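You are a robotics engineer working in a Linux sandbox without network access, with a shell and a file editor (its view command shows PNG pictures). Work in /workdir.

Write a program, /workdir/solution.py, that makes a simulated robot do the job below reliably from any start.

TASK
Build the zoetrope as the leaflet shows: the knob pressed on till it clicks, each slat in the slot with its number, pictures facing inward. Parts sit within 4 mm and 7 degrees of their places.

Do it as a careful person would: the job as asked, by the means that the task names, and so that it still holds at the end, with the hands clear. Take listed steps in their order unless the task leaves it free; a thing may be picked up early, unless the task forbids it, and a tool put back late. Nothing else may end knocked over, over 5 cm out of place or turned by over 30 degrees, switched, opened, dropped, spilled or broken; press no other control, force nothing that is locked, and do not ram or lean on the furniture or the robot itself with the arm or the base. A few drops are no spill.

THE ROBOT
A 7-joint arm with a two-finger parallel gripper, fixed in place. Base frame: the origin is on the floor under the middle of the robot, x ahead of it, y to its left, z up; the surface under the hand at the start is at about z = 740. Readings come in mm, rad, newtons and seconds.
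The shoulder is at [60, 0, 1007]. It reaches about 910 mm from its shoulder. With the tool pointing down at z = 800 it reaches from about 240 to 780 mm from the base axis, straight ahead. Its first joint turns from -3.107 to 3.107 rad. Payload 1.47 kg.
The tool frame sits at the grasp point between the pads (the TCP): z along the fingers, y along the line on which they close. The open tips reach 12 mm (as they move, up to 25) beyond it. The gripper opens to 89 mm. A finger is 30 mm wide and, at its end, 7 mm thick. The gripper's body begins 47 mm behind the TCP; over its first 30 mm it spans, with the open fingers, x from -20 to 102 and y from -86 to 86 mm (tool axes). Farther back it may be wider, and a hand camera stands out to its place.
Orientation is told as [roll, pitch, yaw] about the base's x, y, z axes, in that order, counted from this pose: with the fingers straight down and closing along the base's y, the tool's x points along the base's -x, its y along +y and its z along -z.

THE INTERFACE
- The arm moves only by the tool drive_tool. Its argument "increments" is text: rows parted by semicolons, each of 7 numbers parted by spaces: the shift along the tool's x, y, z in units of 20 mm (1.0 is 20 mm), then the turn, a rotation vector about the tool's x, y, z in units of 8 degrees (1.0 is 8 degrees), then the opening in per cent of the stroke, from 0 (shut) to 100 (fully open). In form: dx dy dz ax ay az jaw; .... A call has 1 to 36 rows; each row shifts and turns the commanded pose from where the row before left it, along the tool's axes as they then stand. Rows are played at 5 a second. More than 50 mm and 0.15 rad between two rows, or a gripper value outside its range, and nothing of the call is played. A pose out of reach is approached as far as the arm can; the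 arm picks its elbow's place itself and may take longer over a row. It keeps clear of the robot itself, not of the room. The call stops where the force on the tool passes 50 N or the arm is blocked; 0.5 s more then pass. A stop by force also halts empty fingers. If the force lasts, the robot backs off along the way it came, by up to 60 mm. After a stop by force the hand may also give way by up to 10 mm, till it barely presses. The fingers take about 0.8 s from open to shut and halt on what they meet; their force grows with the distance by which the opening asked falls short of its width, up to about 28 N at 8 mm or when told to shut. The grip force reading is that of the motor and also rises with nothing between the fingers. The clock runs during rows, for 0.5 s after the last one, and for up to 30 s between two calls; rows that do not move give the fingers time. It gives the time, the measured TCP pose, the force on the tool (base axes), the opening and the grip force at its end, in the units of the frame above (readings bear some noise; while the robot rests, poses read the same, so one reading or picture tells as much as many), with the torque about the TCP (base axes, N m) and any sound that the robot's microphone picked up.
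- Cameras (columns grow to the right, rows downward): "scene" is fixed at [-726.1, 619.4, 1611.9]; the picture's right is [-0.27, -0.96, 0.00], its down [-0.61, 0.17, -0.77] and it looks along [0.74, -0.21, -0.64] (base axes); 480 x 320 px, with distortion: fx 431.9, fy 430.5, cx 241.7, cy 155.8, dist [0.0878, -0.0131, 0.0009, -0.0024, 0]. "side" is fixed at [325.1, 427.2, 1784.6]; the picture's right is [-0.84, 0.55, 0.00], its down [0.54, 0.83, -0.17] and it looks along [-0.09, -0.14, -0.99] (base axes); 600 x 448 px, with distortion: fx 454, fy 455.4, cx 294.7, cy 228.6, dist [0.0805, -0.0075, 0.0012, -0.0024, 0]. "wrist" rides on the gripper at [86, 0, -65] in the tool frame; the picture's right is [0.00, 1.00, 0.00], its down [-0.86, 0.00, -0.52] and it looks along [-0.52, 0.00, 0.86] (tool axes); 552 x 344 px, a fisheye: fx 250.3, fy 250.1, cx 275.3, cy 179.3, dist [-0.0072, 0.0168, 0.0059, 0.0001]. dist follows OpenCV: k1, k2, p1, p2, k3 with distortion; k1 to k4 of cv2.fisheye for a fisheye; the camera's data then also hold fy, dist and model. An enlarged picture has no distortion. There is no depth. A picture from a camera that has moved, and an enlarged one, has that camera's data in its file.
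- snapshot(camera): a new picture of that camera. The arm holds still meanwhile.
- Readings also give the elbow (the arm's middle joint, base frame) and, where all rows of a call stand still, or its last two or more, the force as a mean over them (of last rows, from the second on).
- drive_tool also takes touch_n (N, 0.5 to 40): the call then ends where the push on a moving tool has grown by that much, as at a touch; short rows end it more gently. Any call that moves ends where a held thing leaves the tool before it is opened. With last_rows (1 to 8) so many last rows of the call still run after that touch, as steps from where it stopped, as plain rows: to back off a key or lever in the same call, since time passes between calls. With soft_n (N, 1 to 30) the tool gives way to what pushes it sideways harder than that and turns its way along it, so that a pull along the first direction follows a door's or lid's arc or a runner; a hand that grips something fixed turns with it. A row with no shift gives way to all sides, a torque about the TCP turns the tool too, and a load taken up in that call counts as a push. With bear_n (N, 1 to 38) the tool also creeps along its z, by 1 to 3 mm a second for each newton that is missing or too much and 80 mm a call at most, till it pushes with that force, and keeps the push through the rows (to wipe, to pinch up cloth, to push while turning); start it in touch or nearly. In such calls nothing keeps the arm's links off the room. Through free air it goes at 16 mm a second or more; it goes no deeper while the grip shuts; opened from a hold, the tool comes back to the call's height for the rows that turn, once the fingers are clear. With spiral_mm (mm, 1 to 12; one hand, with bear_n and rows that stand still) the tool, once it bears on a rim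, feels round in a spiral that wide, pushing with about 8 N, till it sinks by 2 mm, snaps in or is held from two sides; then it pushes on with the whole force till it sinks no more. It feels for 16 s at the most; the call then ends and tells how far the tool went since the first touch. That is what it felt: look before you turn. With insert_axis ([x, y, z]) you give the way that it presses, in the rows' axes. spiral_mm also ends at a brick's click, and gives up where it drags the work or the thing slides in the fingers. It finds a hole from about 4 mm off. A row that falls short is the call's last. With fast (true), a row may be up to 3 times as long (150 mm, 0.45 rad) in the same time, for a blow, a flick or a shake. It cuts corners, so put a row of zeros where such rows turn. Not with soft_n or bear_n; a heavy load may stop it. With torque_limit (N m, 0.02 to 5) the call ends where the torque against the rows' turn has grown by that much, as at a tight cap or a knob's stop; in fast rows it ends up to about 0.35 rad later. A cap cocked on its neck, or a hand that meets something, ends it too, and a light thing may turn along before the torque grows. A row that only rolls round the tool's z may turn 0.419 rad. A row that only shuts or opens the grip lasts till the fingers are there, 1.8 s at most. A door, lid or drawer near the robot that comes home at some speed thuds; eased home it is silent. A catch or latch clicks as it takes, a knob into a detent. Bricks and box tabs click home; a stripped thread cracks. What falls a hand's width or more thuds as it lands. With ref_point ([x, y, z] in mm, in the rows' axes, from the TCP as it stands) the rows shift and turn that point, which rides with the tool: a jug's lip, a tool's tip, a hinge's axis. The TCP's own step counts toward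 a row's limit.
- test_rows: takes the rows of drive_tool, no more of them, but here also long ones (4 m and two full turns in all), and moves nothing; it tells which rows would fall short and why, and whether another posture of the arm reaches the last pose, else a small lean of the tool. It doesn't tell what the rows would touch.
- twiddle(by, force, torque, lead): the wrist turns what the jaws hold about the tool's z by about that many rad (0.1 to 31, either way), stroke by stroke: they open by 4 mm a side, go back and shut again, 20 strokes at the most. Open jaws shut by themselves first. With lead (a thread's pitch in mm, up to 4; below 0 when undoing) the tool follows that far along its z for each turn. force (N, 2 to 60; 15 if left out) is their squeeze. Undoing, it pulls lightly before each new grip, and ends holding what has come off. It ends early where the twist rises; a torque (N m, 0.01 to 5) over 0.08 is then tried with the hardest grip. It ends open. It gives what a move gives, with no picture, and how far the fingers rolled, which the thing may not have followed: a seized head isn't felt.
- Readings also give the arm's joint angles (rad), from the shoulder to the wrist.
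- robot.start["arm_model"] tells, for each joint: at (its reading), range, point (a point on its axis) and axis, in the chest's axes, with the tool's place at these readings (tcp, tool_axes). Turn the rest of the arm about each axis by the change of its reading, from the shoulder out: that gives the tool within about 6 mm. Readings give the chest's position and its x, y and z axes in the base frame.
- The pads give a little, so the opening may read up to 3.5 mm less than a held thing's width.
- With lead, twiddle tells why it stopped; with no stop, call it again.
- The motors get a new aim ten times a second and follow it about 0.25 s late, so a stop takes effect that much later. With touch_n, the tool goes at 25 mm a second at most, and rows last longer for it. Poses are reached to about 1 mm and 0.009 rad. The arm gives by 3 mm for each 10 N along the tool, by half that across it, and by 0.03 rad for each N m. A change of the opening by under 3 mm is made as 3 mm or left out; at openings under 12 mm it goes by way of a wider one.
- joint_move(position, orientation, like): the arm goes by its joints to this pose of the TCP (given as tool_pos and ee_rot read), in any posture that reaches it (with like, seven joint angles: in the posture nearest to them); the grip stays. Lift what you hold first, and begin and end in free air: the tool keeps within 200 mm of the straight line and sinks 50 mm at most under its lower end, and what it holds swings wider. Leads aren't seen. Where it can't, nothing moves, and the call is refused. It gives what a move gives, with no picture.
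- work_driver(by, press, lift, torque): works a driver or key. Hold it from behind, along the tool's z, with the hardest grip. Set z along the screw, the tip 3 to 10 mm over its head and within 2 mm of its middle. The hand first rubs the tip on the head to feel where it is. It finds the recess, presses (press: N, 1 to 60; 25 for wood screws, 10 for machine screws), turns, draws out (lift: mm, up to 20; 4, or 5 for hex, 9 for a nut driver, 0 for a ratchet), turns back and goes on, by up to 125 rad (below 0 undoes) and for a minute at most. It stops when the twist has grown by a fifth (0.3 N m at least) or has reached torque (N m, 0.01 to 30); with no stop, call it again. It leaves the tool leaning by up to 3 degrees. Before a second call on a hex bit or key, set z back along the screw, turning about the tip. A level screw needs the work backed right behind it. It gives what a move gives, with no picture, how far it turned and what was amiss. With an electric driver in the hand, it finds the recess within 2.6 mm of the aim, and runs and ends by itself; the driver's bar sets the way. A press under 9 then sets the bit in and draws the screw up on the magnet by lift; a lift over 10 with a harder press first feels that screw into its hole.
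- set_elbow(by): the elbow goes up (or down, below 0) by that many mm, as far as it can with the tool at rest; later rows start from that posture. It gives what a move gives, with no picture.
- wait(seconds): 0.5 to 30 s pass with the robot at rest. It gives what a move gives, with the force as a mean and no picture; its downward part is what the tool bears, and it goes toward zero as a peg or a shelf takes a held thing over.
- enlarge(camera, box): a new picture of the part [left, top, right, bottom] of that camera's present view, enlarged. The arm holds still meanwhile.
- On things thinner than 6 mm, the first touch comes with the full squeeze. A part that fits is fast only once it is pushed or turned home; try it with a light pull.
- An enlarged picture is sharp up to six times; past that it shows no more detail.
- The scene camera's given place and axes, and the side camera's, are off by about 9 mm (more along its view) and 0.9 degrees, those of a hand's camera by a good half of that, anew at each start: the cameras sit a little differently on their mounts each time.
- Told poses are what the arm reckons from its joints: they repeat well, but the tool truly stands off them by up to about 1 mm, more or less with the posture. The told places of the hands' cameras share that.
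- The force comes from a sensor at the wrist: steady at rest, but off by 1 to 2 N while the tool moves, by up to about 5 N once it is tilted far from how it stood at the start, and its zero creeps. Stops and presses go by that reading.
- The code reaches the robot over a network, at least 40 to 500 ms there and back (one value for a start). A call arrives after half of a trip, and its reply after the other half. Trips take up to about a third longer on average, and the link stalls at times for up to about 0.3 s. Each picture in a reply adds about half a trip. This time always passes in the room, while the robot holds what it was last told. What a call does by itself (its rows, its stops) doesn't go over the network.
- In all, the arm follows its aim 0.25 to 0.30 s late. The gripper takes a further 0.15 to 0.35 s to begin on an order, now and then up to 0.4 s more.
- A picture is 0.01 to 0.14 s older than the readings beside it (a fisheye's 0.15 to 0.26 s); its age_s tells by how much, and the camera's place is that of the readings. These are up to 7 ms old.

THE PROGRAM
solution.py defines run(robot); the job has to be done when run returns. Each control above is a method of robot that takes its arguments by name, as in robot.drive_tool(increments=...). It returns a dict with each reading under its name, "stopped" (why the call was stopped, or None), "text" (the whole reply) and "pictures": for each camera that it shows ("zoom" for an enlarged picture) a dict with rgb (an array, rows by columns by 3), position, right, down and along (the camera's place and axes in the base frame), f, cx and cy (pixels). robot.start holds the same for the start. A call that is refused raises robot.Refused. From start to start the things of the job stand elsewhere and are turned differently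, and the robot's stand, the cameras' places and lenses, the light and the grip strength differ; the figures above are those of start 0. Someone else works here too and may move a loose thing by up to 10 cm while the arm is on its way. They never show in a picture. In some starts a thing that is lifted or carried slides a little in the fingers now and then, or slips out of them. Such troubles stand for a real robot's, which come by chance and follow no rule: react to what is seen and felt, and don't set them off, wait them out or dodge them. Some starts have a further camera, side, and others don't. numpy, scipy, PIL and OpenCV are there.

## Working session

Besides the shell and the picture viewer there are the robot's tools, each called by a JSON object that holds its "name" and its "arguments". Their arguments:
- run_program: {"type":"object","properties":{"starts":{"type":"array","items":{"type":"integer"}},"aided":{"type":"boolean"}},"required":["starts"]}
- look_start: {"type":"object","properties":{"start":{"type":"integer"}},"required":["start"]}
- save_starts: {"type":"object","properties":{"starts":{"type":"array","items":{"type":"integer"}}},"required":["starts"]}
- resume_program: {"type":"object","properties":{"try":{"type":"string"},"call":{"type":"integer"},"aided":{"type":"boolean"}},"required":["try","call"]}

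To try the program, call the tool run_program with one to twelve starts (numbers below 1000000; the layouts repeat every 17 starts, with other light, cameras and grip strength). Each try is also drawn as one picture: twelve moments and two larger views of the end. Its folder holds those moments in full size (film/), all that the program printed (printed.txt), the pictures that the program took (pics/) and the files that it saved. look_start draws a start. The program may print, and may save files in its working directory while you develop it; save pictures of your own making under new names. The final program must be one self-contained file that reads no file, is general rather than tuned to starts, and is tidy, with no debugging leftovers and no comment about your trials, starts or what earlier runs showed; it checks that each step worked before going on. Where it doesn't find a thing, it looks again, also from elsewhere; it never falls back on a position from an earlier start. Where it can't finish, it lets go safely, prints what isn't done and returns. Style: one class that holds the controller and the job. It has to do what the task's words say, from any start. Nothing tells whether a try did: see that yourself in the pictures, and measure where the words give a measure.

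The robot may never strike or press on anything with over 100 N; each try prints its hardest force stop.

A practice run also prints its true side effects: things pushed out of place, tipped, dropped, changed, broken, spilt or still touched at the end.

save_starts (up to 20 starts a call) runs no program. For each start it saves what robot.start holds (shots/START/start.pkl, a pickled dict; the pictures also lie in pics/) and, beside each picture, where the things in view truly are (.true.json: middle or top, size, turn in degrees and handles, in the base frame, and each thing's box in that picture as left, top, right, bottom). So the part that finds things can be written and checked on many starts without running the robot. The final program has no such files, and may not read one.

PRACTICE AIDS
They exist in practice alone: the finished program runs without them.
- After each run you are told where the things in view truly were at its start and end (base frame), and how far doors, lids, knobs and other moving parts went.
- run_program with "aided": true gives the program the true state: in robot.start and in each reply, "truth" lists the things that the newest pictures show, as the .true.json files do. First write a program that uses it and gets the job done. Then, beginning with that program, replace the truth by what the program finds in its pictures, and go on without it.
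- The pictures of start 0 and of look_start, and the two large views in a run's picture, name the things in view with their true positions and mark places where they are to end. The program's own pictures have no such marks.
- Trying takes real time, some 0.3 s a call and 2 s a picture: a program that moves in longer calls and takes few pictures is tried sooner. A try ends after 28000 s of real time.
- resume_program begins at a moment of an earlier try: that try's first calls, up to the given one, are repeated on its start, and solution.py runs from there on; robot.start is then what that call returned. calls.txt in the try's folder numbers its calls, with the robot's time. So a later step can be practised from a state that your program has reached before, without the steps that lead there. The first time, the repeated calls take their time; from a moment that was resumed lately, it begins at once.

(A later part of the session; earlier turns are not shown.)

```bash
cd /workdir && sed -n 1,330p src/d_job.py
```

```text
    def note(self, *words):
        pass

    # Finding the kit

    def survey(self, outward):
        stations = [carry(self.mat, [0, along, 0]) for along in (-285, -95, 95, 285)]
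        if np.linalg.norm(stations[0] - self.tool[:3, 3]) > np.linalg.norm(stations[-1] - self.tool[:3, 3]):
            stations.reverse()
        return [self.look_from(station + outward * self.mat[:3, 0] + 380 * UP, station, 215) for station in stations]

    def find(self, names):
        """Looks the table over for these things, from other places while any is missing."""
        for name in names:
            self.things.pop(name, None)
        for outward in (-55, 55, -140):
            views = self.survey(outward)
            if len(names) > len(STACK):
                self.mat, self.mat_half = find_mat(views, self.things['base'][2, 3])
            missing = [name for name in names if name not in self.things]
            if 'turntable' in missing:
                self.find_turntable(views)
            if 'turntable' not in self.things:
                continue
            if any(name in SLATS for name in missing):
                self.find_slats(views, [name for name in SLATS if name in missing])
            if any(name in SMALL_PARTS for name in missing):
                self.find_parts(views, [name for name in SMALL_PARTS if name in missing])
            if all(name in self.things for name in names):
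                return
        raise Unfinished(f'not found: {[name for name in names if name not in self.things]}')

    def find_turntable(self, views):
        table = rough_turntable(views, self.mat, self.mat_half)
        if table is not None:
            self.things['turntable'] = table
            if not self.measure_loose_turntable():
                del self.things['turntable']

    def measure_loose_turntable(self):
        """Measures the turntable on the mat from above, and learns its numbers."""
        centre = self.things['turntable'][:3, 3]
        view = self.look_from(centre + 240 * UP, centre, 118)
        table = rough_turntable([view], self.mat, self.mat_half)
        if table is None:
            return False
        for _ in range(2):
            table = turn_to_numbers(view, table)
            score, table = settle('turntable', table, [view], [5, 5, .01, .001, .001, .05], (span(6), span(6), [0]))
        self.note('turntable', table[:3, 3], bearing_of(table[:3, 0]) / DEGREE - 90, score)
        self.things['turntable'] = table
        if score < .6 or not within(view, project(view, carry(table, pieces_of('turntable')[-1]))).all():
            return False
        self.band, self.glyphs = number_band(view, table), table_glyphs(view, table)
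        return True

    def above_holders(self, points, _view):
        return points[:, 2] > self.mat[2, 3] + 15

    def find_slats(self, views, names):
        """Looks at the face of every unknown slat and reads its number."""
        under = self.relief(8, without=SMALL_PARTS)
        places = [frame for score, frame in scan_slats(views, self.mat, self.mat_half)
                  if score > .2 and under(frame[None, :3, 3])[0] < self.mat[2, 3] + 5][:len(names) + 5]
        likely, spare = places[:len(names)], places[len(names):]
        self.things.update({f'unread {index}': frame for index, frame in enumerate(likely)})
        found = []
        while len(found) < len(names) and likely + spare:
            likely.sort(key=lambda frame: distance(frame, self.tool))
            frame = (likely or spare).pop(0)
            target = carry(frame, 14 * UP)
            view = self.look_from(target - 125 * frame[:3, 1] + 165 * UP, target, 56)
            score, frame = settle('slat', frame, [view], [2, 2, .01, .003, .003, .02],
                                  (span(26, 1.3), span(10, .8), [0]), self.above_holders)
            likeness = [(slat_glyph(view, frame) * self.glyphs[SLATS.index(name)]).sum() for name in names]
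            self.note('slat face', names[np.argmax(likeness)], frame[:3, 3], score, np.sort(likeness)[-2:])
            if score > .5 and max(likeness) > .7 and all(distance(frame, other) > 30 for other, _ in found):
                found.append((frame, likeness))
        self.things = {name: frame for name, frame in self.things.items() if not name.startswith('unread')}
        if found:
            for row, column in zip(*linear_sum_assignment([likeness for _, likeness in found], maximize=True)):
                self.things[names[column]] = found[row][0]

    def find_parts(self, views, names):
        """Gives each of the small parts the place that fits it best."""
        under, places = self.relief(5), []
        sightings = [(strength, place, view) for view in views
                     for strength, place in standing_out(view, raised(self.mat, 5), self.mat_half + [35, 90])]
        for _, place, view in sorted(sightings, key=lambda sighting: -sighting[0]):
            if self.in_sight(place, view.frame[:3, 3], under) and all(np.linalg.norm(place - other) > 7 for other in places):
                places.append(place)
        finds = []
        for place, name in product(places[:24], names):
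            seen = [view for view in showing(views, place) if self.in_sight(place, view.frame[:3, 3], under)]
            if seen:
                score, frame = search_part(name, place, seen, self.mat[2, 3] - np.array([0, MAT_THICKNESS]))
                colours = [colour_fits(name, colour) for colour in colour_of(name, frame, seen)]
                finds.append((score * (.2 + .8 * np.mean(colours or [0])), name, frame))
        spots, table = [], {}
        for score, name, frame in sorted(finds, key=lambda find: -find[0]):
            if score > .3:
                near = [index for index, spot in enumerate(spots) if np.hypot(*(spot - frame[:3, 3])[:2]) < 14]
                if not near:
                    spots.append(frame[:3, 3])
                table.setdefault((near[0] if near else len(spots) - 1, name), (score, frame))
        scores = np.array([[table.get((spot, name), [0])[0] for name in names] for spot in range(len(spots))])
        for spot, column in zip(*linear_sum_assignment(scores.reshape(-1, len(names)), maximize=True)):
            if scores[spot, column]:
                self.things[names[column]] = table[spot, names[column]][1]
                self.note('part', names[column], scores[spot, column], self.things[names[column]][:3, 3], tilt_of(self.things[names[column]]) / DEGREE, len(places))

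    # Taking hold

    def measure_loose(self, name, views):
        """Measures a loose round thing in close pictures. Tells whether it is still there."""
        frame = self.things[name]
        if name == 'turntable':
            score, frame = settle(name, frame, views, [2, 2, .3, .003, .003, .02], (span(5), span(5), [0]))
        else:
            floor = frame[2, 3] - depth_of(name, frame[:3, :3])
            levels = self.mat[2, 3] - np.array([0, 4.5, MAT_THICKNESS]) if len(views) == 1 else floor + span(3, 1.5)
            score, frame = search_part(name, frame[:3, 3], views, levels, 8 if len(views) == 1 else 4.8)
            if not any(colour_fits(name, colour) for colour in colour_of(name, frame, views)):
                score = 0
            if name != 'knob' and frame[2, 2] < 0:
                frame = frame @ pose(rotation=turn([np.pi, 0, 0]))
            upright = pose([*frame[:2, 3], self.mat[2, 3] + depth_of(name, np.eye(3))])
            if tilt_of(frame) < 20 * DEGREE and distance(upright, frame) < 6:
                level_score, upright = settle(name, upright, views, [2, 2, .03, 1e-4, 1e-4, 1e-4], (span(3), span(3), [0]))
                if level_score > score - .06 > 0:
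                    score, frame = level_score, upright
        last = support(name, frame, views[-1:])[0]
        self.note('loose', name, len(views), frame[:3, 3], tilt_of(frame) / DEGREE, score, last)
        if min(score, last) < .42:
            return False
        self.things[name] = frame
        return True

    def seat_of(self, name):
        """The height of a stacked thing's origin."""
        heights = [depth_of(other, np.eye(3)) + depth_of(other, FINGERS_DOWN) for other in STACK[:STACK.index(name)]]
        return self.things['base'][2, 3] + BOSS_TOP + sum(heights) + depth_of(name, np.eye(3))

    def on_spindle(self, name, yaw, height=None):
        return pose([*self.things['base'][:2, 3], self.seat_of(name) if height is None else height], turn(yaw * UP))

    def front(self):
        """The direction of the drum's side that lies toward both the slats' holders and the robot."""
        field = np.mean([holder[:3, 3] for holder in self.holders], 0)
        toward_field, toward_robot = unit(([field, SHOULDER] - self.things['base'][:3, 3])[:, :2])
        return bearing_of(toward_field + .6 * toward_robot)

    def plan_placing(self, name, hold, under=None):
        """The best yaw for a held part on the spindle, with its cost; None if there is none."""
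        tip = self.things['base'][2, 3] + SPINDLE_TOP + depth_of(name, np.eye(3))
        options = []
        for yaw in np.arange(24) * np.pi / 12:
            low, high = (self.on_spindle(name, yaw, height) @ inverse(hold) for height in (None, tip + HOVER))
            if reachable(low, 5) and reachable(high, 5):
                cost = .15 * abs(to_polar(high)[5] - to_polar(self.tool)[5]) + .1 * abs(to_polar(high)[5])
                if name == 'turntable':
                    cost += 2 * abs(wrap(yaw - self.front() - 30 * DEGREE))
                if under:
                    cost += max(-self.clearance(raised(low, 15), hand_points(width_of(name) + GAP), under), 0) / 5
                options.append((cost, yaw))
        return min(options, default=None)

    def plan_grasp(self, name):
        """The best pose in which to shut the fingers on a round thing."""
        frame, width = self.things[name], width_of(name)
        _, bottom, top = ROUND[name][0][-1]
        under, wide = self.relief(3, without=[name]), self.relief(10, without=SMALL_PARTS + [name])
        points = hand_points(width + GAP, width)
        sides = [frame] if name in ('knob', 'turntable') else [frame, frame @ pose(rotation=turn([np.pi, 0, 0]))]
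        line = np.outer(np.linspace(max(bottom, -top), top, 9), UP)
        now, options = to_polar(self.tool), []
        headings = np.arange(0, 360, 30 if name == 'turntable' else 15) * DEGREE
        for side, heading, lean in product(sides, headings, np.arange(-72, 33, 8) * DEGREE):
            rise = bearing_of(side[2, :2]) if tilt_of(side) > DEGREE and name != 'turntable' else 0
            aimed = side @ tool_pose((0, 0, 0), rise + heading, lean)
            if aimed[2, 2] > -np.cos(52 * DEGREE):
                continue
            offset = np.clip(-22 * aimed[2, 0], -8, 8)
            for depth in np.arange(top + 5, 0, -1.):
                tool = aimed @ pose([-offset, 0, depth - fingertips(width)])
                if not (reachable(tool, 3) and reachable(raised(tool, 40), 3)):
                    break
                if self.clearance(tool, points, under) > 2:
                    touch = carry(inverse(tool) @ side, line)
                    covered = np.mean((abs(touch[:, 0]) < 14) & (touch[:, 2] < fingertips(width) - .5))
                    crowded = self.clearance(raised(tool, 12), hand_points(width + GAP + 8), under) < 4
                    hidden = not self.in_sight(frame[:3, 3], carry(raised(tool, 40), self.told_camera[:3, 3]), wide)
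                    cost = (4 * (1 - covered) + abs(lean) + 4 * max(LEAST_LEAN - lean, 0) + 3 * (lean < LEAST_LEAN)
                            + .5 * (np.pi - tilt_of(tool)) + abs(tool[2, 1]) + crowded + .4 * hidden
                            + .25 * abs(to_polar(tool)[5] - now[5]) + .05 * abs(to_polar(tool)[5]))
                    options.append((cost, tool, side, lean))
                    break
        best = None
        for cost, tool, side, lean in sorted(options, key=lambda option: option[0])[:40]:
            placing = self.plan_placing(name, inverse(tool) @ side) if lean >= LEAST_LEAN else (0, None)
            if placing and (best is None or cost + placing[0] < best[0]):
                best = cost + placing[0], tool, side, lean
        if best is None:
            raise Unfinished(f'no way to take the {name}')
        self.note('grasp', name, best[0], 'lean', best[3] / DEGREE, to_polar(best[1])[[0, 2]], to_polar(best[1])[3:] / DEGREE)
        return best[1], best[2]

    def take(self, name, tool, frame):
        """Comes down on a thing from above, shuts the fingers and lifts it."""
        self.drive([raised(tool, self.tool[2, 3] - tool[2, 3])], rest=1)
        if not self.descend(tool[2, 3], 4, 5, slack=2.5):
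            self.drive([raised(self.tool, 40)])
            return False
        opening = self.opening
        self.set_opening(0)
        tool = reading_pose(self.reading)
        self.note('shut', name, self.reading['opening'], self.reading['finger_force'], self.reading['wrist_force'])
        if not -4.5 < self.reading['opening'] - width_of(name) < 2.5:
            self.set_opening(opening)
            self.drive([raised(self.tool, 40)])
            return False
        self.held, self.hold = name, between_pads(inverse(tool) @ frame, name)
        self.drive([raised(self.tool, 32)], pace=12, rest=1)
        return True

    def approach(self, name):
        """Measures a round thing from above and again from the hand's place over it. Gives the grasp, if it is there."""
        centre = self.things[name][:3, 3]
        views = [] if name == 'turntable' else [self.look_from(centre + 175 * UP, centre, 45)]
        if not (self.measure_loose(name, views) if views else self.measure_loose_turntable()):
            return None
        self.opening = width_of(name) + GAP
        tool, frame = self.plan_grasp(name)
        for _ in range(3):
            self.travel(raised(tool, 40))
            view = self.look(frame[:3, 3], 105 if name == 'turntable' else 45)
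            if not self.in_sight(frame[:3, 3], view.frame[:3, 3], self.relief(8, without=SMALL_PARTS + [name])):
                return tool, frame
            views.append(view)
            if not self.measure_loose(name, views):
                return None
            tool, frame = self.plan_grasp(name)
            step = inverse(self.tool) @ raised(tool, 40)
            if np.linalg.norm(step[:3, 3]) < 15 and np.linalg.norm(turn_vector(step[:3, :3])) < .3:
                return tool, frame
        self.travel(raised(tool, 40))
        return tool, frame

    def pick_round(self, name):
        for _ in range(5):
            self.mind_posture()
            grasp = self.approach(name)
            if grasp is None:
                self.find([name])
            elif self.take(name, *grasp):
                return
        raise Unfinished(f'the {name} could not be taken')

    def let_go(self, opening, rise):
        if self.held:
            self.things[self.held] = self.tool @ self.hold
        self.held = None
        self.set_opening(opening)
        self.drive([raised(self.tool, rise)], pace=20, rest=3)

    # The stack

    def measure_hold(self, view):
        """Measures how a round thing sits in the fingers."""
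        name, tool = self.held, reading_pose(self.reading)
        yaw = bearing_of(self.hold[1, :2]) - np.pi / 2
        square = pose(rotation=turn((round(yaw * 6 / np.pi) * np.pi / 6 if name == 'turntable' else yaw) * UP))
        frame = tool @ self.hold @ square
        spin = .01 if name == 'turntable' else 1e-4

        def off_pads(points, _view):
            return np.abs(np.abs(carry(inverse(frame), points)[:, 1]) - width_of(name) / 2) > 1.5

        score, found = settle(name, frame, [view], [1, 1, 1, .001, .001, spin], ([0], span(2, .5), span(1)), off_pads)
        first = score
        for slip in np.array([0, -8, 8, -18, 18]) * DEGREE:
            other = settle(name, frame @ pose(rotation=turn([0, slip, 0])), [view], [1, 1, 1, .002, .1, spin],
                           (span(6), span(1.5, .75), span(9)), off_pads)
            if other[0] > score + .04:
                score, found = other
        hold = inverse(tool) @ found @ inverse(square)
        self.note('hold', name, first, score, (hold[:3, 3] - self.hold[:3, 3]), turn_vector(hold[:3, :3] @ self.hold[:3, :3].T) / DEGREE)
        if score > .5:
            self.hold = hold

    def measure_spindle(self, view):
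        base = self.things['base']
        score, found = settle('base', base, [view], [1, 1, .001, 1e-5, 1e-5, 1e-5], (span(1, .5), span(1, .5), [0]),
                              lambda points, _: points[:, 2] > base[2, 3] + SPINDLE_TOP - 12)
        self.note('spindle', score, found[:3, 3] - base[:3, 3])
        if score > .5 and distance(found, base) < 1.5:
            self.things['base'] = found

    def thread(self, name):
        """Puts the held part on the spindle and lets it go."""
        foot = depth_of(name, np.eye(3))
        tip = self.things['base'][2, 3] + SPINDLE_TOP + foot
        _, yaw = self.plan_placing(name, self.hold, self.relief(3, without=['base']))

        def at(height):
            return self.on_spindle(name, yaw, height) @ inverse(self.hold)

        def threaded():
            return self.tool[2, 3] < at(tip - 4)[2, 3]

        for _ in range(4):
            self.travel(at(tip + HOVER))
            if name == 'turntable':
                view = self.look(carry(self.tool, [35, 0, 30]), 75)
            else:
                view = self.look(self.on_spindle(name, yaw, tip + HOVER / 2 - 2)[:3, 3], 46)
                self.measure_spindle(view)
            self.measure_hold(view)
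            self.drive([at(tip + HOVER), at(tip + 4)], pace=20, rest=3)
            self.descend(at(tip - 7)[2, 3], 1.5, 6)
            if not threaded():
                self.drive(rest=3, bear_n=10, spiral_mm=4, insert_axis=(-self.tool[2, :3]).tolist())
                self.tool = reading_pose(self.reading)
                self.note('spiral', self.tool[2, 3] - at(tip)[2, 3], self.reading['text'].split('\n')[-1])
            if threaded():
                break
            self.drive([raised(self.tool, at(tip + HOVER)[2, 3] - self.tool[2, 3])], pace=10)
        else:
            raise Unfinished(f'the {name} does not go onto the spindle')
```

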